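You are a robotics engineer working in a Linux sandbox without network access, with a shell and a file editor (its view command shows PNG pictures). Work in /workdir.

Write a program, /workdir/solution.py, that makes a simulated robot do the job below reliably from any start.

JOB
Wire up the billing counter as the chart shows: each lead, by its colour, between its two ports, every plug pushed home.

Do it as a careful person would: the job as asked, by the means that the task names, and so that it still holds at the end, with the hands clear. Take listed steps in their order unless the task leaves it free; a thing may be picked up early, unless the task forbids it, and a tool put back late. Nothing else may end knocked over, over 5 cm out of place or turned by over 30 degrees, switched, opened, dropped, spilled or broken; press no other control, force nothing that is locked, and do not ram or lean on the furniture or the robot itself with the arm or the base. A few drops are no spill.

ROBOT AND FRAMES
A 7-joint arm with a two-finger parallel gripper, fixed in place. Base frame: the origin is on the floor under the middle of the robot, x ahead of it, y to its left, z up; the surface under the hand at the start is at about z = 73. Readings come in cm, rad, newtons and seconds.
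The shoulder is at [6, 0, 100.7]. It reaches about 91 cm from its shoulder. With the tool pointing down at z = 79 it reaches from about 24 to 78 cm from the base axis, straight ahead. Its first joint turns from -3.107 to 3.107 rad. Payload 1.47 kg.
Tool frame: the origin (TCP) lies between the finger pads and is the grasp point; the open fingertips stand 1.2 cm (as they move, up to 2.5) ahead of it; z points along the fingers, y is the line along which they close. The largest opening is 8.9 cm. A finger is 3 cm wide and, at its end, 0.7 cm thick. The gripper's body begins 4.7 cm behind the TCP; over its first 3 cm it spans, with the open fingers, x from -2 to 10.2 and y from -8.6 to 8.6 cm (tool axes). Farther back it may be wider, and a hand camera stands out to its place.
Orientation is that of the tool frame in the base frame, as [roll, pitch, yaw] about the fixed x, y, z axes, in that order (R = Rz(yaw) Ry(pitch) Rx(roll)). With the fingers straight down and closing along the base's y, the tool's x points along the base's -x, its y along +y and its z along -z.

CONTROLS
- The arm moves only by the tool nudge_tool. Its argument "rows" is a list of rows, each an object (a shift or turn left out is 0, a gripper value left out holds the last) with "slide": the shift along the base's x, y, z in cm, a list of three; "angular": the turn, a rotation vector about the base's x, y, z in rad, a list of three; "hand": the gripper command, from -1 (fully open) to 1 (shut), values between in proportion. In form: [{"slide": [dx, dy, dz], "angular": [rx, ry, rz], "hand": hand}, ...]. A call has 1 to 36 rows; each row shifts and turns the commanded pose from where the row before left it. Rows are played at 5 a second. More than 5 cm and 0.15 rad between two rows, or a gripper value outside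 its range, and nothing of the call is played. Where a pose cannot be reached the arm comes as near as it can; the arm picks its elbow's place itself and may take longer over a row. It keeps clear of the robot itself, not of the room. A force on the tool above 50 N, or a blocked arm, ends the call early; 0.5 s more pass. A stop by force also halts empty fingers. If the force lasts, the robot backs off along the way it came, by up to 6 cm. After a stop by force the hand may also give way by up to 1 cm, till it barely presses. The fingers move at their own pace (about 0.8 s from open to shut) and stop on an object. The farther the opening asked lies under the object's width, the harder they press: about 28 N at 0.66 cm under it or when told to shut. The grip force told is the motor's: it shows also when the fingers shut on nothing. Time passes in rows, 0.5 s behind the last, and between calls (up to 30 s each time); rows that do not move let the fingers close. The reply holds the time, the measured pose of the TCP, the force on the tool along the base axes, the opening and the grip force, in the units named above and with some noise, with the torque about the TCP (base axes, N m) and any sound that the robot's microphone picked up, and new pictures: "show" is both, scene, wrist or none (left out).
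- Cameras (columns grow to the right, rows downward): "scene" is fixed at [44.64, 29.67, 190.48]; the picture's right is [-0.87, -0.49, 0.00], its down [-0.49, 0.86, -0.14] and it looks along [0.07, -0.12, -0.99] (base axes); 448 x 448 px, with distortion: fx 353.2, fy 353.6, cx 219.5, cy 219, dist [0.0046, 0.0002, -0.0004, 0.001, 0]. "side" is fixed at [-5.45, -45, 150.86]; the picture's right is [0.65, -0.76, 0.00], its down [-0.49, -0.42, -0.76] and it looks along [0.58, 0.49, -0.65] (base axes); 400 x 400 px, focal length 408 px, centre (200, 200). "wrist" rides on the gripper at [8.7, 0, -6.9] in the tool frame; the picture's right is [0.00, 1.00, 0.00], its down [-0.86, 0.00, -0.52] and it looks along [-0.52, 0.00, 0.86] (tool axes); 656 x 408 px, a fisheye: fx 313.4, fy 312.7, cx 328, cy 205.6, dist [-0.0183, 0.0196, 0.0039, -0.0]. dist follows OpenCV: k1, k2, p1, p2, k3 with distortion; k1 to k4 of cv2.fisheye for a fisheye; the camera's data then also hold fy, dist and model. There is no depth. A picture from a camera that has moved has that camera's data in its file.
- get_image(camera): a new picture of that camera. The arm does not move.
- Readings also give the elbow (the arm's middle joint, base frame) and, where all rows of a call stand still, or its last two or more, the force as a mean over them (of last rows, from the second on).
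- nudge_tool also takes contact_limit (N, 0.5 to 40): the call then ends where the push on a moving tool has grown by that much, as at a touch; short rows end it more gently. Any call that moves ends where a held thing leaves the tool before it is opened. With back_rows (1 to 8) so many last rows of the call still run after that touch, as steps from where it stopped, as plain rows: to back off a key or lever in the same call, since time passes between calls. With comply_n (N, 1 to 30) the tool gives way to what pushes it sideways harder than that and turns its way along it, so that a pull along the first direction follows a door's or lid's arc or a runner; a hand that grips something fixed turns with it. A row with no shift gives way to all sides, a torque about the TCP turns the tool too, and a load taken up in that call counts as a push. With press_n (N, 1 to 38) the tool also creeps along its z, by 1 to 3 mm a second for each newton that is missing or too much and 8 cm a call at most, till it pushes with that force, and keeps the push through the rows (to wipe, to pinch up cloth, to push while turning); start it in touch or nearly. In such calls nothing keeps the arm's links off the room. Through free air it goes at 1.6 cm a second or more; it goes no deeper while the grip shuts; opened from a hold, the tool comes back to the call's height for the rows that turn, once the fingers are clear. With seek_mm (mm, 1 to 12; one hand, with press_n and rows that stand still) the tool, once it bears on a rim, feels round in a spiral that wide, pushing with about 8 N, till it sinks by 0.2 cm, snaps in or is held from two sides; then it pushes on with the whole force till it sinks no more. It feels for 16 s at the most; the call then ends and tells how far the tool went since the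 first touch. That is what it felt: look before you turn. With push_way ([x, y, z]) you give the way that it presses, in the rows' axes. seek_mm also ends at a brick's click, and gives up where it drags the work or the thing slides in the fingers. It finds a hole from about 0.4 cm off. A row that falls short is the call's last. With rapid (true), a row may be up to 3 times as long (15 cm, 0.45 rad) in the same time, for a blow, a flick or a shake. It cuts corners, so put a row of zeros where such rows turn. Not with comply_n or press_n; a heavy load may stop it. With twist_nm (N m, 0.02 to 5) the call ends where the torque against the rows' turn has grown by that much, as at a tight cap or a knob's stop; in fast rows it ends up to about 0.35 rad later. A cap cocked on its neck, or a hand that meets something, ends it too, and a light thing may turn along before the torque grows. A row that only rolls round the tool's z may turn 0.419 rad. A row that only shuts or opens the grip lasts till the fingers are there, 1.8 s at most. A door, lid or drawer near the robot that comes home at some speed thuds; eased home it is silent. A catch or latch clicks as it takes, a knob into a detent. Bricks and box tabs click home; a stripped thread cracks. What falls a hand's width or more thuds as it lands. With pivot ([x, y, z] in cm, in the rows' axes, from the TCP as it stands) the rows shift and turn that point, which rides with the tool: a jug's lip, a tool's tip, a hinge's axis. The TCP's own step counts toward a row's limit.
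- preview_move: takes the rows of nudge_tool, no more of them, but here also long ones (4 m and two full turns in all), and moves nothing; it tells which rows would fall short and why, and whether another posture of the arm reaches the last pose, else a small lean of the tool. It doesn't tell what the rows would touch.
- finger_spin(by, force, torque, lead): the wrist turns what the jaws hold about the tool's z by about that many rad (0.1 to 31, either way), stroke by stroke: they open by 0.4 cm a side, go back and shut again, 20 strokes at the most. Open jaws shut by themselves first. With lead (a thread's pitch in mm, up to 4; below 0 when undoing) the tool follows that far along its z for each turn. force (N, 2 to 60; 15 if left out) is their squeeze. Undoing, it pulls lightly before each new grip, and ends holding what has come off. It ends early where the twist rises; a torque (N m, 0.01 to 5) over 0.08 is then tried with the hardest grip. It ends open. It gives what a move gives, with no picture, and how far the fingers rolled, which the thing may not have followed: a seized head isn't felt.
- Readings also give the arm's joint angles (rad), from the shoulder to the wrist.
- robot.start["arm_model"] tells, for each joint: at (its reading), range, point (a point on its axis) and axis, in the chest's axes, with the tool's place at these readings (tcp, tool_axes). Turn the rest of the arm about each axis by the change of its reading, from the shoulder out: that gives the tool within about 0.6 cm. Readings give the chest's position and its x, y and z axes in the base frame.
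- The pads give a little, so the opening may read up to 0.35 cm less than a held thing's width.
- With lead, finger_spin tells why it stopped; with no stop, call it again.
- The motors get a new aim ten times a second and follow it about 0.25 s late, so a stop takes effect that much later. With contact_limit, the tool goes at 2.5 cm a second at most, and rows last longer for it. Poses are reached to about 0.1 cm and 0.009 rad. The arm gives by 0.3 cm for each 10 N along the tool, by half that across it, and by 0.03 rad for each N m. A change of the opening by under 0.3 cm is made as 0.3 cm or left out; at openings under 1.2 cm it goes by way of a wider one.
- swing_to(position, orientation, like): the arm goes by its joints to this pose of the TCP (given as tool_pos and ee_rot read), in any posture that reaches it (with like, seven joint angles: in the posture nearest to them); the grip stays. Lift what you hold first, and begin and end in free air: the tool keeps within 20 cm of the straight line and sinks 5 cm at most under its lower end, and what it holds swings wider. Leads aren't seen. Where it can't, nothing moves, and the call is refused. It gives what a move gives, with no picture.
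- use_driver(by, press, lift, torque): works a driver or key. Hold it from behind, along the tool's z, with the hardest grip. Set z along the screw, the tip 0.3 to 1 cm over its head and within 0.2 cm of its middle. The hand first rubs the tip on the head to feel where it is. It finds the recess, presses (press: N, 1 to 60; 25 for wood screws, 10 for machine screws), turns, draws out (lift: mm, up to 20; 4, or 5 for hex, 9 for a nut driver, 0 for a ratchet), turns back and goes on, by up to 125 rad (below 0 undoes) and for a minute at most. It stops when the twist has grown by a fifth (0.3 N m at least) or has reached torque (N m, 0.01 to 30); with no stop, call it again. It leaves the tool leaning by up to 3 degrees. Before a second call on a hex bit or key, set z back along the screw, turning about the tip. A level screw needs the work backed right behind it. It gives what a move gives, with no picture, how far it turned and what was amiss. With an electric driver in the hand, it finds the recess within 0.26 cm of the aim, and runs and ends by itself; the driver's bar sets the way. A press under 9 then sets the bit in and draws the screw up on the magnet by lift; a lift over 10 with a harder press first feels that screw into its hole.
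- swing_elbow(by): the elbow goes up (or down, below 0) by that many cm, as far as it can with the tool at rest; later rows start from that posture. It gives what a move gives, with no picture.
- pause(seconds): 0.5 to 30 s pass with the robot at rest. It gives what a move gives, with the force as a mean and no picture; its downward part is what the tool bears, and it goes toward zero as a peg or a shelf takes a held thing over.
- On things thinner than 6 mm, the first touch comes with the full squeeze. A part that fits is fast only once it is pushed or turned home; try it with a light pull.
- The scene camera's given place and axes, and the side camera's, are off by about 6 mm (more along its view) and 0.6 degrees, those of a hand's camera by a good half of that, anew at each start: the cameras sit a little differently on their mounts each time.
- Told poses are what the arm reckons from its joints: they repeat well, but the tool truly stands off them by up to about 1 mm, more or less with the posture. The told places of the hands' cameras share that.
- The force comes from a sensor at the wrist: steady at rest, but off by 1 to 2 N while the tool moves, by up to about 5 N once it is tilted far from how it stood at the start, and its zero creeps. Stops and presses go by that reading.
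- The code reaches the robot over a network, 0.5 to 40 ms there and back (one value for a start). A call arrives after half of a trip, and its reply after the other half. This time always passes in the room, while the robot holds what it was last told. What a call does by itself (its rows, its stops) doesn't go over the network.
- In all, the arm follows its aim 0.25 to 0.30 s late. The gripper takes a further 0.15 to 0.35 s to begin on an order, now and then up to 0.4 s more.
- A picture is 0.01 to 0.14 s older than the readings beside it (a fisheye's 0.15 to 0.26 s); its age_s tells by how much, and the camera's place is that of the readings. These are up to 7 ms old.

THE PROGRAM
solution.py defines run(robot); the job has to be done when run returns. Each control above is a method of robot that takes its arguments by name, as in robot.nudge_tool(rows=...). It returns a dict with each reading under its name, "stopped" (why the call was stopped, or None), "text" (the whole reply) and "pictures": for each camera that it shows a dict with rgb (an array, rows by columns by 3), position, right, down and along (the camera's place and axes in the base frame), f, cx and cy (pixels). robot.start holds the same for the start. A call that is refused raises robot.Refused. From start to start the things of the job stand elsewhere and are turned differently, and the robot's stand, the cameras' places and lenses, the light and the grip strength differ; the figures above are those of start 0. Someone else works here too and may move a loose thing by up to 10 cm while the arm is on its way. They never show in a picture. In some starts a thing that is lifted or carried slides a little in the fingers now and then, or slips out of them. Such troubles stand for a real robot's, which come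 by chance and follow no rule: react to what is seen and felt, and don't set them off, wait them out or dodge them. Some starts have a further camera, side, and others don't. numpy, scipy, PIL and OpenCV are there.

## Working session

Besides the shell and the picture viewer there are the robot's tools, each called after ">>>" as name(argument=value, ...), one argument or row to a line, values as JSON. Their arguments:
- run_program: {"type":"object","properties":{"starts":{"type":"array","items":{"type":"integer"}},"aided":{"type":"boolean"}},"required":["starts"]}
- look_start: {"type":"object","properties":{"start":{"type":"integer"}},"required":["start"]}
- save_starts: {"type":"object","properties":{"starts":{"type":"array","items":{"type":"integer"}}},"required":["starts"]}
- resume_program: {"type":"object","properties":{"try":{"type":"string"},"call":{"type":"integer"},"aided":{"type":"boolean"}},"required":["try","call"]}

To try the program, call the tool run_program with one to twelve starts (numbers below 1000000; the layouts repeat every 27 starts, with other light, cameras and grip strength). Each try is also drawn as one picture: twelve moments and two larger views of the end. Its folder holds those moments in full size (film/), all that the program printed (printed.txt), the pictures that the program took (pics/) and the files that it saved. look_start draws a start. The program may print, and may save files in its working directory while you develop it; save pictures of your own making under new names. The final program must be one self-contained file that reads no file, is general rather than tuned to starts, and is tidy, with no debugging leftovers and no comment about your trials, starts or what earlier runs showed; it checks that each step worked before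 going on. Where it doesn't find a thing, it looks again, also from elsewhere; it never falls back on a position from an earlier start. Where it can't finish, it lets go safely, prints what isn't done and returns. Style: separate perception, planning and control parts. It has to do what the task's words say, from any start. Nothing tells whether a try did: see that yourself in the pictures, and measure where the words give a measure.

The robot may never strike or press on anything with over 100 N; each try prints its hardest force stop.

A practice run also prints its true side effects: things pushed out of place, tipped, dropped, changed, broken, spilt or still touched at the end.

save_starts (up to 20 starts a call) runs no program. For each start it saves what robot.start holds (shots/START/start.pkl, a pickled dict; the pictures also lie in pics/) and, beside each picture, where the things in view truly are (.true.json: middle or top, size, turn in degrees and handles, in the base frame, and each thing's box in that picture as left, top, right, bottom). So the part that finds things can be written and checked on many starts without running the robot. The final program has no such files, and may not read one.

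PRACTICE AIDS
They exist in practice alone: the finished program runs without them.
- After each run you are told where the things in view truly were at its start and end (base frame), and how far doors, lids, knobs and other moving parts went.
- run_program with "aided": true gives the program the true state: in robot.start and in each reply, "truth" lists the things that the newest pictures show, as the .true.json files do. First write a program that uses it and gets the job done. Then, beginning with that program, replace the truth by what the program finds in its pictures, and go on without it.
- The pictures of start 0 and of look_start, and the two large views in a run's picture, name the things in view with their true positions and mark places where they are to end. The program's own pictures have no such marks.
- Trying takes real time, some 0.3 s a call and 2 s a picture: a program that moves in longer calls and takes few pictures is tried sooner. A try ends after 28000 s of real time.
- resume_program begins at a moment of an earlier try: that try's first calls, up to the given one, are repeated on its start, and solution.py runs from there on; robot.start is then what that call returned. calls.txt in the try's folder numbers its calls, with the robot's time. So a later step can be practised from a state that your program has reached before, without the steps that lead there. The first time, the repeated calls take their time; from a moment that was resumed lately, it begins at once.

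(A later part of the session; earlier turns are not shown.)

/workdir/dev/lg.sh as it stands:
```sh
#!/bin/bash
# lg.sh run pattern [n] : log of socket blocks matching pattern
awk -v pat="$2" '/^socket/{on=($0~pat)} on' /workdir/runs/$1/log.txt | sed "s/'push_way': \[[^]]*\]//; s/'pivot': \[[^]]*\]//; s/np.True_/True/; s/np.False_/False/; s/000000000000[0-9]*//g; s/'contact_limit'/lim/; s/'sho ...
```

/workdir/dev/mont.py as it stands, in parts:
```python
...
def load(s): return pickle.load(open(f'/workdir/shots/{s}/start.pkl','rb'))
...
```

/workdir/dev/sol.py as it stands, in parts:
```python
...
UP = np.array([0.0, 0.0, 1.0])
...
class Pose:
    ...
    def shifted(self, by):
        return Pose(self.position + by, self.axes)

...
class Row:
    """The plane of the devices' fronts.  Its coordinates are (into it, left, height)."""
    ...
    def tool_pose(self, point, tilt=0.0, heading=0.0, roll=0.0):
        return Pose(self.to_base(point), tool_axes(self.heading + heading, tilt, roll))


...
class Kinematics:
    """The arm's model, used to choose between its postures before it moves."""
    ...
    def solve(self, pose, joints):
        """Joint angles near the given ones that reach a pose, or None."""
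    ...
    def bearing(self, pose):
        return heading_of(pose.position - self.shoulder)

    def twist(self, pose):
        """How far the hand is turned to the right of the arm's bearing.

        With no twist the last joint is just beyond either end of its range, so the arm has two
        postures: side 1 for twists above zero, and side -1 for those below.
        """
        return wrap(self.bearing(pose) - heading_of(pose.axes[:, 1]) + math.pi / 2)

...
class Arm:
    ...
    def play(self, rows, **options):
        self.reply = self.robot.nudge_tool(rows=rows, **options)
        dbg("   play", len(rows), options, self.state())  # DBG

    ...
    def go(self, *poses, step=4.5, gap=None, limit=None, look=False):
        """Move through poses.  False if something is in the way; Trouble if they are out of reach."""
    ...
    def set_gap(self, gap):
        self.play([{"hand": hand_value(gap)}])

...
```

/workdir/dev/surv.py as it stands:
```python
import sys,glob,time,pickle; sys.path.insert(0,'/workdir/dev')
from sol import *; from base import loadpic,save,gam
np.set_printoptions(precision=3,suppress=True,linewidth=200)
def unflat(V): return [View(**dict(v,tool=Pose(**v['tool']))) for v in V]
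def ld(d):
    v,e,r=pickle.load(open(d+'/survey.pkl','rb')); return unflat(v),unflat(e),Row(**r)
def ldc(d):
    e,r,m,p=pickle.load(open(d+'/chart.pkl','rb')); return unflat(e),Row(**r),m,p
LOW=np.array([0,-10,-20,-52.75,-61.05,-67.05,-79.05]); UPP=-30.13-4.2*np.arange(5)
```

```bash
cd /workdir; dev/lg.sh 018_start0 "orange 1 try (1|2|3)" 200 | head -70; cd dev; python3 kv.py 3 0.8 018_start0:81,82,83,84,86,92
```

```text
socket orange 1 try 1 678.6
   play 5 {} t681.3 p[39.98  6.76 97.06] q[-0.29 -0.8   0.43  2.77  0.59  0.8   2.53] F[-0.8  0.1 -0.6] g2.81  
   swing -1 t682.0 p[40.02  6.75 97.06] q[-0.29 -0.8   0.43  2.76  0.59  0.81  2.53] F[-0.6  0.5 -0.3] g2.81 the arm was blocked (arm near the robot's body); the commanded pose is ['stops so far: 1', 
TROUBLE the arm met something while it swung round
socket orange 1 try 2 682.0
   play 2 {} t683.0 p[40.02  6.74 97.04] q[-0.29 -0.8   0.43  2.76  0.59  0.81  2.53] F[-0.6  0.5 -0.3] g2.81  ['stops so far: 1']
   swing -1 t683.7 p[40.02  6.74 97.06] q[-0.29 -0.8   0.43  2.76  0.59  0.81  2.53] F[-0.6  0.6 -0.5] g2.81 the arm was blocked (arm near the robot's body); the commanded pose is ['stops so far: 2', 
TROUBLE the arm met something while it swung round
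socket orange 1 try 3 683.7
   play 2 {} t684.7 p[40.02  6.74 97.04] q[-0.29 -0.8   0.43  2.76  0.59  0.81  2.53] F[-0.6  0.6 -0.5] g2.81  ['stops so far: 2']
   swing -1 t687.1 p[ 40.13 -31.64  97.  ] q[-0.74 -0.01 -0.01  2.05  0.    1.11  2.39] F[-0.2 -0.2  0.1] g2.81  ['stops so far: 2']
   play 4 {show} t690.1 p[ 40.08 -31.77  97.01] q[-0.74 -0.01 -0.01  2.04  0.    1.11  2.39] F[0.  0.1 0.2] g8.84  ['stops so far: 2']
  plug [-13.13 -27.9 ] -1.21 0.9 cord 26 -> -18 ASIDE cost 5.8 at -0.6 w1.8 o3.4 side 1 tilt 0.25 k 81
   play 2 {} t691.6 p[ 39.99 -31.83  97.01] q[-0.74 -0.01 -0.01  2.04  0.    1.11  2.39] F[-0.1 -0.1  0.2] g8.84  ['stops so far: 2']
   swing 1 t698.4 p[ 40.03 -26.67  97.  ] q[-0.59 -0.12 -0.07  2.17 -0.01  1.1  -2.98] F[ 0.1 -0.2  0.1] g8.84  ['stops so far: 2']
   play 10 {show} t701.5 p[ 47.85 -26.7   81.94] q[-0.52  0.22 -0.02  2.3  -0.35  0.45 -2.16] F[0.  0.  0.2] g3.53  ['stops so far: 2']
  plug [-13.12 -27.9 ] -1.21 0.92 cord 26 -> -18 ASIDE cost 5.8 at -0.6 w1.8 o3.4 side 1 tilt 0.25 k 82
  aside to [-23.   -14.69   0.6 ]
   play 1 {lim: 10} t703.8 p[ 47.95 -26.6   78.94] q[-0.56  0.29  0.01  2.3  -0.43  0.38 -2.09] F[ 0.1 -0.2  0.1] g3.53  ['stops so far: 2']
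   play 5 {lim: 6} t705.5 p[ 47.88 -26.66  75.98] q[-0.53  0.37 -0.03  2.3  -0.49  0.29 -2.03] F[ 0.1 -0.1  0. ] g3.53  ['stops so far: 2']
   play 1 {} t706.9 p[ 47.86 -26.66  75.99] q[-0.53  0.37 -0.03  2.3  -0.49  0.29 -2.03] F[0.2 0.1 0. ] g1.82  ['stops so far: 2']
   play 12 {lim: 9} t715.5 p[ 38.27 -14.14  80.39] q[-0.29 -0.16 -0.15  2.87 -0.1   0.18 -3.08] F[-0.1  0.1 -0.2] g1.82  ['stops so far: 2']
   play 4 {show} t716.8 p[ 38.3  -14.15  80.41] q[-0.29 -0.16 -0.15  2.87 -0.1   0.18 -3.08] F[-0.1  0.2 -0.1] g1.82  ['stops so far: 2']
   play 6 {lim: 5} t720.4 p[ 37.23 -14.15  76.2 ] q[ 1.06 -0.43 -1.76  2.75 -1.43  0.34 -2.14] F[ 0.   0.2 -0.2] g1.82  ['stops so far: 2']
   play 1 {} t721.8 p[ 37.24 -14.14  76.21] q[ 1.06 -0.43 -1.76  2.75 -1.43  0.34 -2.14] F[0.1 0.3 0.3] g3.4  ['stops so far: 2']
```

View /workdir/tmp/s.png

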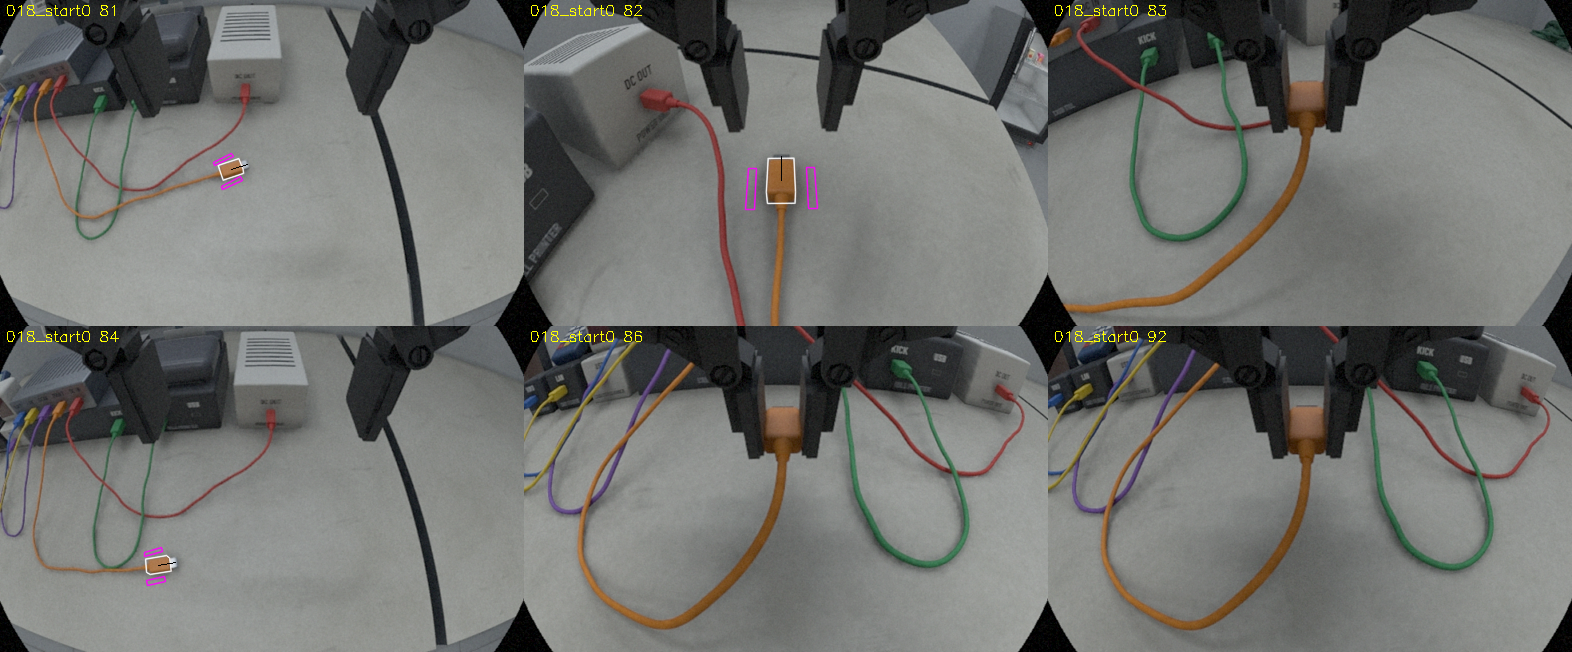

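```bash
cd /workdir/dev; cat surv.py | head -30; cat > t_flip.py <<'E'
from surv import *
import pickle
st=pickle.load(open('/workdir/shots/0/start.pkl','rb'))
m=Kinematics(st)
print(m.limits.T, m.points.round(1), sep='\n')
row=Row(0,61.4)
for lat in (0,-18,-30,-45):
    pose=row.tool_pose([-2.8,lat,6],0.25)
    b=m.bearing(pose)
    for name,q0 in (('flip',[b,0.5,0,1.9,3.0,-0.8,0]),('flip-',[b,0.5,0,1.9,-3.0,-0.8,0]),('side1',[b,0.5,0,1.9,0,0.8,-3.0])):
        q=m.solve(pose,np.array(q0,float))
        print(lat,name,round(m.twist(pose),2),None if q is None else q.round(2))
E
python3 t_flip.py; cd ..; dev/lg.sh 018_start1 "yellow 1 try (1|2|3)" 210 | head -60
```

```text
import sys,glob,time,pickle; sys.path.insert(0,'/workdir/dev')
from sol import *; from base import loadpic,save,gam
np.set_printoptions(precision=3,suppress=True,linewidth=200)
def unflat(V): return [View(**dict(v,tool=Pose(**v['tool']))) for v in V]
def ld(d):
    v,e,r=pickle.load(open(d+'/survey.pkl','rb')); return unflat(v),unflat(e),Row(**r)
def ldc(d):
    e,r,m,p=pickle.load(open(d+'/chart.pkl','rb')); return unflat(e),Row(**r),m,p
LOW=np.array([0,-10,-20,-52.75,-61.05,-67.05,-79.05]); UPP=-30.13-4.2*np.arange(5)
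[[-3.054 -2.025 -3.054 -0.052 -3.054 -1.658 -3.054]
 [ 3.054  2.059  3.054  3.159  3.054  3.107  3.054]]
[[  6.   -0.  100.7]
 [  6.   -0.  100.7]
 [  2.6  -3.4 129.6]
 [  6.2   0.3 130.4]
 [ 30.7  25.1 134.3]
 [ 30.7  25.1 134.3]
 [ 36.1  30.5 124.6]]
0 flip 0.0 [-0.07  0.68  0.11  1.58  3.02 -0.64  0.1 ]
0 flip- 0.0 [ 0.07  0.68 -0.11  1.58 -3.02 -0.64 -0.1 ]
0 side1 0.0 [-0.18  0.35  0.17  2.25 -0.17  0.29 -3.01]
-18 flip -0.33 [-0.52  0.81  0.24  1.37  3.02 -0.74 -0.29]
-18 flip- -0.33 [-0.39  0.79  0.01  1.37 -3.02 -0.74 -0.46]
-18 side1 -0.33 [-1.14  0.61  0.8   2.08 -0.71  0.48 -3.02]
-30 flip -0.52 [-0.69  1.08  0.29  0.9   3.   -0.97 -0.51]
-30 flip- -0.52 [-0.6   1.06  0.04  0.9  -3.02 -0.97 -0.64]
-30 side1 -0.52 [-1.53  1.13  1.23  1.79 -1.21  0.92 -3.02]
-45 flip -0.71 None
-45 flip- -0.71 None
-45 side1 -0.71 None
socket yellow 1 try 1 348.3
   play 5 {} t350.1 p[39.91 20.29 96.93] q[ 0.76 -0.47 -0.12  2.59 -0.43  0.74 -2.22] F[-0.4 -0.2  0.1] g2.69  
   swing 1 t352.7 p[39.98 44.93 96.98] q[ 0.95  0.31 -0.03  1.64  0.01  1.19 -2.22] F[0.  0.  0.3] g2.69  
   play 4 {show} t355.6 p[39.94 45.07 96.97] q[ 0.95  0.32 -0.03  1.63  0.01  1.2  -2.23] F[-0.2 -0.2  0.1] g8.87  
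  plug [-5.53 56.13] 0.95 0.83 cord 26 -> 45 ASIDE cost 39.1 at -5.5 w0.4 o1.6 side -1 tilt 0.00 k 42
   play 2 {} t357.6 p[39.96 45.07 96.98] q[ 0.95  0.32 -0.03  1.63  0.01  1.2  -2.23] F[-0.1 -0.2  0.1] g8.87  
   swing -1 t364.2 p[39.94 44.99 97.  ] q[ 0.95  0.31 -0.03  1.63  0.01  1.2   2.99] F[-0.3  0.   0.1] g8.87  
   play 10 {show} t367.5 p[52.73 51.73 81.52] q[ 0.87  1.   -0.06  0.96  0.06  1.18  3.  ] F[-0.3 -0.2  0.5] g3.49  
  plug [-5.45 56.3 ] 0.95 0.92 cord 26 -> 45 ASIDE cost 38.3 at -15.5 w0.4 o1.6 side -1 tilt 0.00 k 43
   play 10 {show} t370.4 p[47.35 43.53 81.59] q[ 0.86  0.61 -0.05  1.64  0.03  0.9   3.02] F[-0.1  0.   0.4] g3.49  
  plug [-5.28 56.43] 0.95 0.93 cord 26 -> 45 ASIDE cost 38.1 at -4.5 w0.4 o1.6 side -1 tilt 0.00 k 44
   play 10 {show} t373.4 p[53.52 52.8  81.48] q[ 0.86  1.09 -0.05  0.81  0.04  1.24  3.01] F[-0.2  0.   0.3] g3.49  
  plug [-5.45 56.3 ] 0.95 0.93 cord 26 -> 45 ASIDE cost 37.7 at -4.5 w0.4 o1.6 side -1 tilt 0.00 k 45
  aside to [-9.5  37.05  0.75]
   play 1 {lim: 10} t375.5 p[53.47 52.67 78.54] q[ 0.86  1.12 -0.05  0.82  0.04  1.2   3.01] F[-0.2  0.   0.8] g1.56  
   play 6 {lim: 6} t377.3 p[53.49 52.66 75.55] q[ 0.86  1.16 -0.05  0.84  0.05  1.15  3.  ] F[-0.3  0.2  0.5] g1.56  
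   play 1 {} t378.6 p[53.54 52.63 75.57] q[ 0.86  1.17 -0.05  0.83  0.05  1.15  3.  ] F[2.  0.1 0.5] g0.32  
   play 13 {lim: 9} t380.2 p[53.32 52.51 76.95] q[ 0.86  1.13 -0.05  0.86  0.05  1.15  3.01] F[ 1.7  0.  -0.5] g0.32 @ 3: TOUCH
TROUBLE the lead caught on something
   play 1 {} t381.3 p[53.28 52.46 76.91] q[ 0.86  1.13 -0.05  0.86  0.05  1.16  3.01] F[-0.2 -0.4  0.4] g1.51  
socket yellow 1 try 2 381.3
   play 7 {} t384.1 p[39.92 45.02 96.86] q[ 0.96  0.32 -0.04  1.62  0.02  1.2   2.98] F[-0.2 -0.3  0.3] g1.51  
   swing 1 t391.4 p[39.98 44.99 97.03] q[ 0.93  0.31 -0.01  1.63  0.    1.2  -2.22] F[-0.5 -0.1  0. ] g1.51  
   play 4 {show} t393.7 p[39.95 45.04 97.02] q[ 0.93  0.31 -0.    1.63  0.    1.2  -2.22] F[-0.3 -0.3  0.3] g8.87  
  plug [-5.35 55.37] 1.06 0.89 cord 6 -> 45 ASIDE cost 43.5 at -4.5 w0.4 o1.6 side -1 tilt 0.00 k 46
   play 2 {} t395.9 p[39.95 45.04 97.02] q[ 0.93  0.31 -0.    1.63  0.    1.2  -2.22] F[-0.3 -0.3  0.3] g8.87  
   swing -1 t402.4 p[39.94 45.04 96.99] q[ 0.96  0.31 -0.04  1.63  0.01  1.19  2.98] F[-0.5  0.1  0.4] g8.87  
   play 10 {show} t405.6 p[53.93 51.51 81.53] q[ 0.83  1.05 -0.03  0.87  0.02  1.22  2.9 ] F[-0.6 -0.3  0. ] g3.52  
  plug [-5.46 55.44] 1.07 0.88 cord 24 -> 45 ASIDE cost 13.6 at -11.5 w0.4 o1.6 side -1 tilt 0.00 k 47
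   play 9 {show} t408.2 p[50.68 45.29 81.53] q[ 0.82  0.73 -0.04  1.44  0.04  0.98  2.84] F[-0.2  0.1  0.1] g3.52  
  plug [-5.28 55.65] 1.07 0.88 cord 26 -> 45 ASIDE cost 13.6 at -11.5 w0.4 o1.6 side -1 tilt 0.00 k 48
  aside to [-9.5  37.05  0.75]
   play 1 {lim: 10} t410.3 p[50.85 45.5  78.52] q[ 0.82  0.78 -0.04  1.45  0.03  0.91  2.79] F[-0.4  0.   0.6] g1.6  
   play 5 {lim: 6} t412.0 p[50.94 45.56 75.53] q[ 0.82  0.83 -0.04  1.44  0.04  0.86  2.79] F[-0.4  0.   0.3] g1.6  
   play 2 {} t413.0 p[50.8  45.48 75.55] q[ 0.82  0.83 -0.04  1.45  0.04  0.86  2.79] F[-0.4 -0.1  0.4] g1.6  
   play 2 {} t413.9 p[50.91 45.44 75.55] q[ 0.82  0.83 -0.04  1.45  0.04  0.86  2.79] F[-0.5 -0.1  0.4] g1.6  
   play 1 {} t415.1 p[50.91 45.47 75.55] q[ 0.82  0.84 -0.04  1.44  0.03  0.88  2.79] F[-0.4 -0.2  0.3] g0.36  
   play 12 {lim: 9} t423.9 p[42.95 33.07 80.47] q[ 1.52  0.45 -0.81  2.14  0.5   0.72  3.07] F[2.6 3.2 0.1] g0.36 @ 12: TOUCH
TROUBLE the lead caught on something
   play 1 {lim: 8} t424.7 p[42.95 33.07 80.47] q[ 1.52  0.45 -0.81  2.14  0.5   0.72  3.07] F[2.7 3.3 0.1] g0.36  
   play 5 {lim: 5} t426.6 p[43.41 32.89 78.16] q[ 1.52  0.53 -0.81  2.13  0.61  0.68  2.99] F[2.7 1.8 0.9] g0.36 @ 4: TOUCH
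   play 1 {} t427.9 p[43.4  32.85 78.25] q[ 1.52  0.53 -0.82  2.14  0.61  0.68  3.  ] F[2.7 1.7 0.9] g1.51  
socket yellow 1 try 3 427.9
   play 7 {} t430.0 p[42.83 33.   89.86] q[ 2.07  0.5  -1.44  2.14  0.63  0.91  2.87] F[ 1.9 -0.6 -0.5] g1.56 @ 6: the force on the tool passed its limit at 78 N (the  ['heard: pop', 'stops so far: 1, the harde
TROUBLE the hand met something on its way up
```

```bash
cd /workdir; tail -22 runs/018_start4/log.txt | cut -c1-220; tail -5 runs/018_start4/calls.txt | cut -c1-400; cat runs/018_start4/printed.txt
```

```text
   play 4 {'show': 'wrist'} t76.2 p[40.02 -9.88 97.01] q[-0.3  -0.39  0.02  2.42  0.01  1.12  2.85] F[0.  0.  0.1] g8.88  
socket green 2 try 1 76.2
   play 2 {} t79.1 p[40.02 -9.88 97.01] q[-0.3  -0.39  0.02  2.42  0.01  1.12  2.85] F[-0.1  0.1  0.2] g8.88  
   swing 1 t86.3 p[40.03  3.82 97.  ] q[ 0.14 -0.44 -0.02  2.45 -0.01  1.12 -2.98] F[-0.1 -0.4  0. ] g8.88  
   play 4 {'show': 'wrist'} t87.7 p[40.02  3.81 97.  ] q[ 0.14 -0.44 -0.02  2.46 -0.01  1.12 -2.98] F[-0.2 -0.3  0. ] g8.88  
  plug [-8.51  0.29] -0.27 0.88 cord 26 -> -3 direct cost 1.4 at -0.6 w1.7 o3.3 side 1 tilt 0.25 k 1
  plug [-8.51  0.29] -0.27 0.88 cord 26 -> -12 direct cost 1.4 at -0.6 w1.7 o3.3 side 1 tilt 0.25 k 2
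  plug [-7.22  7.25] -0.14 0.85 cord 26 -> -3 direct cost 1.4 at -0.6 w1.7 o3.3 side 1 tilt 0.25 k 3
  plug [-7.22  7.25] -0.14 0.85 cord 26 -> -12 direct cost 1.4 at -0.6 w1.7 o3.3 side 1 tilt 0.25 k 4
   play 9 {'show': 'wrist'} t93.3 p[46.75  0.68 81.97] q[ 0.02 -0.04  0.    2.67 -0.24  0.29 -2.64] F[ 0.6 -1.5 -0.1] g3.53  
  plug [-8.49  0.33] -0.27 0.91 cord 26 -> -12 direct cost 1.4 at -0.6 w1.7 o3.3 side 1 tilt 0.25 k 5
   play 1 {'contact_limit': 10} t95.4 p[46.74  0.59 78.89] q[ 0.01  0.07 -0.02  2.67 -0.34  0.18 -2.56] F[ 0.9 -1.1 -0.1] g3.19  
   play 5 {'contact_limit': 6} t97.1 p[46.77  0.78 75.97] q[ 0.09  0.18 -0.13  2.65 -0.54  0.07 -2.38] F[ 0.6 -1.2 -0.2] g3.19  
   play 2 {} t98.0 p[46.84  0.65 75.97] q[ 0.05  0.18 -0.09  2.65 -0.49  0.07 -2.42] F[ 0.5 -1.3 -0.1] g3.19  
   play 2 {} t99.0 p[46.8   0.6  75.97] q[ 0.05  0.18 -0.09  2.65 -0.49  0.09 -2.42] F[ 0.8 -1.4 -0.1] g3.19  
   play 2 {} t99.9 p[46.72  0.75 75.99] q[ 0.07  0.17 -0.1   2.65 -0.52  0.09 -2.4 ] F[ 0.7 -1.6 -0.5] g3.19  
   play 1 {} t101.2 p[46.73  0.74 76.  ] q[ 0.07  0.17 -0.1   2.65 -0.52  0.09 -2.4 ] F[ 0.7 -1.6 -0.6] g1.73  
   play 13 {'contact_limit': 9} t103.2 p[46.62  0.76 75.98] q[-1.02  0.32  0.91  2.57 -1.19  0.3  -1.91] F[ 0.9 -1.8 -0.1] g1.73 stopped in row 1: the force on the tool changed by as much as was aske ["stopped in row 1: 
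TROUBLE the lead caught on something
   play 1 {} t104.3 p[46.61  0.77 75.96] q[-1.01  0.32  0.9   2.57 -1.19  0.3  -1.91] F[ 0.7 -1.5  0.1] g2.88  
socket green 2 try 2 104.3
   play 6 {} t106.3 p[39.97  0.75 97.05] q[-2.25  0.85  2.45  2.62 -0.73  1.12 -2.25] F[ 0.7 -1.1 -0.2] g2.88  
39 99.9 s nudge_tool
40 101.2 s nudge_tool
41 103.2 s nudge_tool
42 104.3 s nudge_tool
43 106.3 s nudge_tool
Stopped: it found no way there; nothing moved.
Plugs that are not home: 2 blue, 2 yellow, 2 purple, 2 orange, 2 red, 2 green
```

```bash
cd /workdir; ls shots | sort -n | tr '\n' ' '; ls shots/3 shots/3/pics; python3 - <<'E'
import json,glob
f=glob.glob('/workdir/shots/3/pics/*scene*.true.json')[0]
d=json.load(open(f)); 
print(type(d)); 
for t in (d if isinstance(d,list) else d.get('things',d)): print(json.dumps(t)[:200])
E
```

```text
0 1 2 3 4 5 6 7 8 9 10 11 12 13 14 15 16 17 18 19 20 21 22 23 24 25 26 27 28 29 30 31 32 33 34 35 36 37 38 39 shots/3:
pics
start.pkl

shots/3/pics:
000_scene.json
000_scene.png
000_scene.true.json
000_side.json
000_side.png
000_side.true.json
000_wrist.json
000_wrist.png
000_wrist.true.json
<class 'dict'>
{"name": "yellow lead", "centre": [37.1, 39.3, 73.4], "corners": [[27.7, 38.4, 73.2], [30.6, 33.6, 73.2], [49.2, 40.6, 73.8], [46.0, 47.0, 73.7]], "top_z": 73.9, "box": [135, 235, 187, 290]}
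{"name": "yellow plug", "centre": [48.2, 47.9, 73.7], "size": [1.7, 1.5, 5.3], "yaw": -66.0, "tilt": 90, "foot_top_z": [73.0, 74.5], "box": [124, 239, 136, 250]}
{"name": "yellow plug", "centre": [51.4, 41.5, 73.8], "size": [1.7, 1.5, 5.3], "yaw": -67.0, "tilt": 89, "foot_top_z": [73.0, 74.6], "box": [138, 224, 150, 236]}
{"name": "blue lead", "centre": [39.4, 36.9, 73.4], "corners": [[30.3, 38.6, 73.8], [47.7, 28.5, 73.6], [51.2, 34.6, 73.7], [32.4, 43.1, 73.4]], "top_z": 73.8, "box": [156, 223, 182, 285]}
{"name": "blue plug", "centre": [53.3, 33.6, 73.6], "size": [2.2, 1.3, 4.9], "yaw": -115.0, "tilt": 90, "foot_top_z": [73.0, 74.3], "box": [159, 210, 167, 223]}
{"name": "blue plug", "centre": [49.7, 27.4, 73.6], "size": [2.2, 1.3, 4.9], "yaw": -121.0, "tilt": 90, "foot_top_z": [73.0, 74.3], "box": [179, 212, 186, 226]}
{"name": "purple lead", "centre": [35.7, 21.8, 73.3], "corners": [[26.9, 21.7, 73.2], [45.5, 15.0, 73.6], [47.6, 21.9, 73.6], [28.2, 27.2, 73.2]], "top_z": 73.6, "box": [199, 217, 224, 279]}
{"name": "purple plug", "centre": [49.8, 21.2, 73.6], "size": [1.8, 1.2, 4.9], "yaw": -107.0, "tilt": 90, "foot_top_z": [73.0, 74.2], "box": [196, 206, 201, 220]}
{"name": "purple plug", "centre": [47.7, 14.3, 73.6], "size": [1.8, 1.2, 4.9], "yaw": -107.0, "tilt": 90, "foot_top_z": [73.0, 74.2], "box": [216, 204, 222, 217]}
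{"name": "green lead", "centre": [27.5, 5.9, 73.3], "corners": [[18.8, 8.1, 73.2], [19.2, 2.9, 73.2], [39.0, 2.8, 73.7], [38.6, 10.0, 73.7]], "top_z": 73.8, "box": [239, 221, 281, 281]}
{"name": "green plug", "centre": [41.0, 10.1, 73.7], "size": [1.7, 1.5, 5.3], "yaw": -87.0, "tilt": 90, "foot_top_z": [73.0, 74.5], "box": [232, 216, 241, 230]}
{"name": "green plug", "centre": [41.4, 2.9, 73.7], "size": [1.7, 1.5, 5.3], "yaw": -87.0, "tilt": 90, "foot_top_z": [73.0, 74.5], "box": [250, 207, 259, 221]}
{"name": "red lead", "centre": [38.4, -13.6, 73.3], "corners": [[29.9, -11.4, 73.2], [30.3, -17.1, 73.2], [49.9, -16.7, 73.7], [49.6, -9.6, 73.7]], "top_z": 73.7, "box": [277, 173, 320, 231]}
{"name": "red plug", "centre": [51.9, -9.5, 73.7], "size": [1.4, 1.4, 5.0], "yaw": -88.0, "tilt": 90, "foot_top_z": [73.0, 74.4], "box": [272, 170, 279, 182]}
{"name": "red plug", "centre": [52.2, -16.7, 73.7], "size": [1.4, 1.4, 5.0], "yaw": -88.0, "tilt": 90, "foot_top_z": [73.0, 74.4], "box": [289, 162, 296, 174]}
{"name": "orange lead", "centre": [44.4, -43.0, 73.3], "corners": [[35.7, -46.1, 73.2], [39.4, -50.3, 73.2], [55.6, -38.8, 73.6], [51.1, -33.1, 73.6]], "top_z": 73.6, "box": [342, 150, 383, 180]}
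```

```bash
cd /workdir; python3 - <<'E'
import json,glob,math,numpy as np
d=json.load(open('/workdir/shots/3/pics/000_scene.true.json'))
print([t['name'] for t in d['things']][16:])
for s in range(27):
    T={}
    for f in glob.glob(f'/workdir/shots/{s}/pics/*.true.json'):
        for t in json.load(open(f))['things']:
            c=t.get('centre') or t.get('top')
            T[(t['name'],tuple(c))]=t
    dev=[t for t in T.values() if 'display' in t['name'] or 'terminal' in t['name'] or 'drawer' in t['name']]
    term=[t for t in T.values() if 'terminal' in t['name'] and 'card' not in t['name']]
    if s==0: print([(t['name'],t['centre'],t.get('yaw')) for t in T.values() if 'plug' not in t['name'] and 'lead' not in t['name']])
E
```

```text
[]
[]
```

```bash
cd /workdir; python3 - <<'E'
import json,glob,math,numpy as np
for s in range(27):
    T={}
    for f in glob.glob(f'/workdir/shots/{s}/pics/*.true.json'):
        for t in json.load(open(f))['things']:
            T[(t['name'],tuple(t['centre']))]=t
    P=[t for t in T.values() if 'plug' in t['name']]
    hs=np.median([t['yaw']+90 for t in P])
    h=math.radians(45) if np.mean([t['centre'][1] for t in P])>22 and hs>20 else 0
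    out=[]
    for t in sorted(P,key=lambda t:-(-(t['centre'][0]-6)*math.sin(h)+t['centre'][1]*math.cos(h))):
        x,y=t['centre'][0]-6,t['centre'][1]
        a,l=x*math.cos(h)+y*math.sin(h),-x*math.sin(h)+y*math.cos(h)
        out.append(f"{t['name'][:1]}{l:.0f}/{a:.0f}/{(t['yaw']+90-math.degrees(h)+180)%360-180:.0f}")
    print(s,round(math.degrees(h)),' '.join(out))
E
grep -h "^survey" runs/01[5-8]*/log.txt | cut -c1-40 | sort | uniq | head -3
```

```text
0 0 y49/40/24 y42/42/26 b34/50/-10 b27/49/-16 p15/44/4 p8/44/5 g2/51/-24 g-5/48/-24 r-8/41/22 r-15/44/22
1 0 y58/52/-13 y51/50/-12 b42/46/-37 b37/41/-37 p27/46/-33 p21/42/-33 g13/47/-20 g6/44/-20 r-6/46/-23 r-12/44/-23
2 0 y45/48/-6 y38/47/-6 b27/49/4 b20/50/4 p10/47/-23 p3/44/-23 g-2/49/3 g-9/49/3 r-13/47/-1 r-20/46/3
3 0 y48/42/24 y42/45/23 b34/47/-25 b27/44/-31 p21/44/-17 p14/42/-17 g10/35/3 g3/35/3 r-10/46/2 r-17/46/2
4 0 y51/37/6 y44/38/6 b33/42/8 b26/43/8 p21/39/11 p14/39/12 g7/43/-9 g0/42/-15 r-14/42/-38 r-19/38/-38
5 45 y39/48/36 y33/52/36 b24/46/26 b17/47/18 p11/55/9 p4/56/3 g-8/50/-11 g-15/49/-11 r-22/54/30 r-28/57/30
6 0 y43/48/38 y38/52/38 b15/37/-13 p10/49/-5 b8/35/-14 p3/48/-5 g-4/46/35 g-9/50/35 r-18/40/-24 r-25/37/-24
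7 45 y47/51/-21 y40/48/-21 b27/57/-4 b20/56/-4 p14/54/-1 p7/54/-1 g3/55/8 g-4/56/8 r-15/52/3 r-22/53/3
8 0 y46/39/-4 y39/39/-4 b29/42/-12 p24/52/-6 b22/41/-7 p17/51/-6 g-1/48/-2 r-5/37/-8 g-8/48/6 r-12/38/-2
9 0 y47/49/-16 y40/47/-16 b28/41/-14 b21/39/-14 p13/46/-36 p7/43/-33 g0/42/-4 g-7/42/-5 r-19/54/-36 r-24/49/-36
10 0 y61/50/-13 y54/48/-13 b44/48/0 b36/48/0 p27/50/-20 p21/48/-20 g11/46/-24 g5/44/-24 r-4/43/-31 r-10/39/-36
11 0 y44/37/-37 y39/33/-37 b27/34/-6 p25/45/-31 b20/33/-6 p19/41/-31 g1/43/21 g-6/45/16 r-19/46/-22 r-24/41/-33
12 45 y52/58/-9 y45/57/-9 b36/58/-8 b28/57/-8 p23/58/-12 p16/57/-12 g9/56/4 g2/57/4 r-2/56/-1 r-10/55/-1
13 0 y41/41/-24 y34/38/-24 b28/44/4 b20/44/4 p9/40/25 p2/43/25 g-4/42/17 g-11/44/17 r-23/42/35 r-29/46/35
14 45 y47/49/30 y41/52/30 b25/45/-2 p18/52/-19 b18/45/0 p11/49/-13 g3/55/-10 g-4/54/-10 r-9/47/-13 r-17/45/-10
15 45 y41/55/19 y35/58/22 b30/56/-6 b23/54/-11 p13/52/25 p6/55/25 g-1/48/27 g-7/52/32 r-13/48/8 r-20/48/-2
16 0 y48/43/18 y41/45/18 b28/40/-17 b21/37/-17 p15/40/-7 p8/40/-7 g0/41/-5 g-7/40/-5 r-16/43/-12 r-23/42/-12
17 0 y53/46/15 y46/48/15 b35/46/-7 b27/45/-7 p19/43/9 p12/44/9 g1/46/-4 g-6/45/-4 r-12/45/8 r-19/46/8
18 45 y49/48/-27 y42/45/-27 b36/56/-19 b29/53/-19 p25/53/4 p17/53/4 g3/50/-5 g-4/50/-5 r-10/52/32 r-17/55/29
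19 0 y47/34/20 y40/37/20 b25/33/-14 b18/31/-14 p13/43/11 p6/45/2 g-0/39/-23 g-7/38/-22 r-17/38/5 r-24/39/4
20 45 y50/47/-15 y43/45/-14 b32/48/-10 b25/47/-10 p19/50/18 p12/52/18 g3/53/-2 g-5/52/-2 r-11/47/11 r-18/48/11
21 0 y56/45/8 y48/46/8 b43/40/4 b36/41/4 p21/40/-35 p15/36/-35 g8/40/9 g1/41/9 r-7/36/28 r-13/40/28
22 0 y36/41/-26 y30/38/-26 b22/45/-17 b16/43/-17 p9/42/15 p2/44/12 g-3/48/13 g-10/47/0 r-24/45/27 r-30/48/28
23 0 y52/41/10 y45/42/10 b43/53/-9 b36/52/-9 p24/51/-1 p16/51/-1 g8/47/-20 g2/45/-20 r-9/44/22 r-15/47/23
24 0 y37/54/33 y30/58/33 b22/53/-7 b14/53/-6 p6/50/18 p-0/52/18 g-7/52/26 g-14/55/26 r-15/40/-8 r-22/39/-8
25 0 y33/35/-33 y27/31/-33 b21/39/-25 b14/36/-25 p10/43/-35 p5/39/-35 g-12/38/2 g-19/38/2 r-28/40/-21 r-35/37/-22
26 0 y40/42/1 y33/43/2 b28/50/-19 b21/48/-19 p9/43/-4 p2/42/-4 g-9/48/-10 g-16/47/-14 r-21/46/-21 r-27/44/-26
survey -0.001 61.51 [ 0.05 -0.07  0.17 -
survey 0.0 56.43 [ 0.01  0.15 -0.34  0. 
survey 0.0 56.44 [ 0.02  0.18 -0.34  0. 
```

```bash
cd /workdir; grep -n " 42[0-9]\.[0-9] s\| 41[3-9]\.[0-9] s" runs/018_start1/calls.txt; cat dev/tail_x.py; cat dev/build.sh; cat dev/dbg.py; cd dev; python3 kv.py 3 0.8 018_start1:42,45,48
```

```text
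165:165 413.0 s nudge_tool
166:166 413.9 s nudge_tool
167:167 415.1 s nudge_tool
168:168 423.9 s nudge_tool
169:169 424.7 s nudge_tool
170:170 426.6 s nudge_tool
171:171 427.9 s nudge_tool

def run(robot):
    class A(Arm):
        def __init__(s,r): s.robot,s.reply,s.mount=r,r.start,np.zeros(6)
    a=A(robot); f=np.array([1.,0,0]); p0=a.pose
    piv=np.array([3.0,0,-2.25]); nose=p0.local(p0.position+piv)
    def show(w):
        s,r=p0.gap_to(a.pose); print(w,(a.pose.place(nose)-p0.place(nose)).round(2),(r*100).round(1),a.force,a.reply['wrist_torque'],a.reply['text'].split('chest axes')[1].split('\n')[1:],(a.reply['stopped'] or '')[:50])
    def back():
        a.play([{}]*8,press_n=1,push_way=f.tolist(),comply_n=2); show('rest')
    try:
        for n in (10,18):
            a.play([{}]*8,press_n=n,push_way=f.tolist(),comply_n=2,pivot=piv.tolist()); show(f'pivot {n}')
        back()
        for n in (10,18):
            r=a.pose.gap_to(p0)[1]
            a.play([{'slide':[0.01,0,0],'angular':(r/8).tolist()}]*8,press_n=n,push_way=f.tolist(),comply_n=2,pivot=piv.tolist()); show(f'rows {n}')
        back()
        for n in (10,10,18,18,24,24,30,30):
            r=a.pose.gap_to(p0)[1]
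            a.play([{'slide':(a.force*[0,0.015,0.015]).tolist(),'angular':(r*0.6).tolist()}]+[{}]*6,press_n=n,push_way=f.tolist(),pivot=piv.tolist()); show(f'own {n}')
    except robot.Refused as e: print(e)
#!/bin/bash
# build.sh [final | tails...]
cd /workdir; cat src/[1-9]*.py dev/dbg.py > dev/sol.py
if [ "$1" = final ]; then cat src/[1-9]*.py | grep -v '# DBG$' > solution.py; python3 dev/chk.py solution.py; exit; fi
cp dev/sol.py solution.py
for f in "$@"; do cat $f >> solution.py; done
python3 dev/chk.py solution.py


np.set_printoptions(precision=2,suppress=True,linewidth=250)
def dbg(*a):
    with open('log.txt','a') as f: print(*a,file=f)
import pickle
_kept=[0]
def _flat(o):
    if isinstance(o,(list,tuple)): return [_flat(x) for x in o]
    if hasattr(o,'__dataclass_fields__'): return {'_c':type(o).__name__,**{k:_flat(v) for k,v in vars(o).items() if k!='partner'}}
    return o
def _unflat(o):
    if isinstance(o,list): return [_unflat(x) for x in o]
    if isinstance(o,dict) and '_c' in o: return globals()[o['_c']](**{k:_unflat(v) for k,v in o.items() if k!='_c'})
    return o
def keep(name,*o):
    _kept[0]+=1; f=f'k{_kept[0]:03d}_{name}.pkl'; pickle.dump(_flat(o),open(f,'wb')); return _kept[0]
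def kept(f): return _unflat(pickle.load(open(f,'rb')))
```

View /workdir/tmp/s.png

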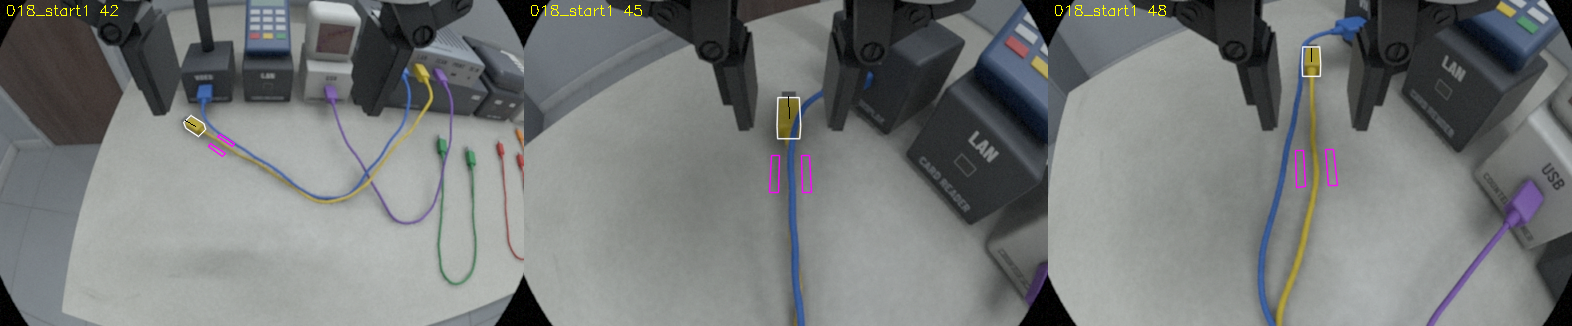

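```bash
cd /workdir; cat > dev/tail_x.py <<'E'

def run(robot):
    class A(Arm):
        def __init__(s,r): s.robot,s.reply,s.mount=r,r.start,np.zeros(6)
    a=A(robot)
    def show(w): print(w,a.pose.position,a.force,a.reply['wrist_torque'],a.gap,(a.reply['stopped'] or '')[:50])
    a.play([{}]*3,show='both'); show('now')
    try: robot.get_image(camera='side')
    except Exception as e: print(e)
    a.go(a.pose.shifted(UP*10),limit=5,step=1.0); show('up')
    a.play([{}]*3,show='both'); show('now')
    a.set_gap(8.9); show('open')
    a.play([{}]*3,show='both'); show('now')
    a.go(a.pose.shifted(UP*8),limit=5,step=1.0); show('up')
    a.play([{}]*3,show='both'); show('now')
E
bash dev/build.sh dev/tail_x.py
```

```text
unused ['at_height']
```

>>> resume_program(
  try="018_start1",
  call=171,
)

```text
start 1: the program ran to its end; ended at 440 s after 8 calls; force stops 0; side effects: till blue lead is still touched; picture: runs/019_start1/film.png
truly, at the start (base frame, cm): yellow lead middle [43.4, 57.9, 73.3]; yellow plug middle [57.7, 58.4, 73.7], turned -103.0 degrees; yellow plug middle [56.1, 51.4, 73.7], turned -102.0 degrees; blue lead middle [38.5, 47.8, 73.3]; blue plug middle [51.5, 42.4, 73.6], turned -127.0 degrees; blue plug middle [47.1, 36.6, 73.6], turned -127.0 degrees; purple lead middle [38.6, 31.7, 73.3]; purple plug middle [52.0, 27.4, 73.6], turned -123.0 degrees; purple plug middle [48.1, 21.3, 73.6], turned -123.0 degrees; green lead middle [38.4, 14.4, 73.3]; green plug middle [52.6, 13.1, 73.7], turned -110.0 degrees; green plug middle [50.2, 6.3, 73.7], turned -110.0 degrees; red lead middle [38.6, -3.8, 73.3]; red plug middle [52.5, -5.8, 73.7], turned -113.0 degrees; red plug middle [49.7, -12.4, 73.7], turned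 -113.0 degrees; orange lead middle [43.0, -17.8, 73.3]
truly, at the end (base frame, cm): yellow lead middle [45.0, 24.7, 75.9]; yellow plug middle [52.9, 38.6, 73.7], turned -58.0 degrees; yellow plug middle [60.1, 20.2, 83.4], turned -90.0 degrees; blue lead middle [49.2, 37.7, 83.8]; blue plug middle [59.7, 54.3, 77.2], turned -83.0 degrees; blue plug middle [59.8, 24.6, 83.5], turned -95.0 degrees; purple lead middle [47.6, 24.3, 76.7]; purple plug middle [59.9, 34.5, 77.0], turned -89.0 degrees; purple plug middle [59.9, 16.0, 83.3], turned -90.0 degrees; green lead middle [38.4, 14.4, 73.3]; green plug middle [52.6, 13.1, 73.7], turned -110.0 degrees; green plug middle [50.2, 6.3, 73.7], turned -110.0 degrees; red lead middle [38.6, -3.8, 73.3]; red plug middle [52.5, -5.8, 73.7], turned -113.0 degrees; red plug middle [49.7, -12.4, 73.7], turned -113.0 degrees; orange lead middle [43.0, -17.8, 73.3]
now [43.42 32.83 78.26] [2.7 1.6 0.9] [0.01, -0.1, -0.01] 1.51 
up [43.45 33.07 86.3 ] [ 2.7  3.9 -1. ] [0.05, -0.2, -0.11] 1.56 stopped in row 9: the force on the tool changed by
now [43.37 33.03 86.27] [ 3.8  4.9 -1.4] [0.06, -0.22, -0.13] 1.56 
open [43.94 33.2  86.3 ] [12.5  5.6 -5.4] [-0.03, -0.1, -0.1] 8.57 
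now [43.92 33.19 86.3 ] [12.   5.1 -5.1] [0.0, -0.09, -0.09] 8.57 
up [44.25 33.03 86.77] [ 9.6  3.4 -4.2] [-0.01, -0.06, -0.04] 8.76 stopped in row 2: the force on the tool changed by
now [44.24 33.05 86.83] [10.2  3.5 -4.7] [-0.02, -0.05, -0.05] 8.76
```

```bash
cd /workdir; ls runs/019_start1/pics runs/019_start1/film; python3 - <<'E'
import cv2,glob,numpy as np
fs=sorted(glob.glob('/workdir/runs/019_start1/pics/*.png'))
ims=[]
for f in fs:
    im=cv2.imread(f)
    if 'wrist' in f: im=im[::-1,::-1]
    im=cv2.resize(im,(int(im.shape[1]*400/im.shape[0]),400)); im=np.ascontiguousarray(im); cv2.putText(im,f.split('/')[-1],(5,15),0,0.5,(0,255,255),1); ims.append(im)
w=[i for i,f in zip(ims,fs) if 'wrist' in f][-4:]
o=[i for i,f in zip(ims,fs) if 'side' in f][-1:]
top=np.hstack(w[:2]); bot=np.hstack(w[2:4])
cv2.imwrite('/workdir/tmp/s.png',np.vstack([top,bot]))
E
```

```text
runs/019_start1/film:
00_0s.png
01_28s.png
02_60s.png
03_87s.png
04_115s.png
05_148s.png
06_185s.png
07_234s.png
08_295s.png
09_364s.png
10_429s.png
11_440s.png

runs/019_start1/pics:
211_scene.json
211_scene.png
211_wrist.json
211_wrist.png
212_side.json
212_side.png
214_scene.json
214_scene.png
214_wrist.json
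214_wrist.png
216_scene.json
216_scene.png
216_wrist.json
216_wrist.png
218_scene.json
218_scene.png
218_wrist.json
218_wrist.png
```

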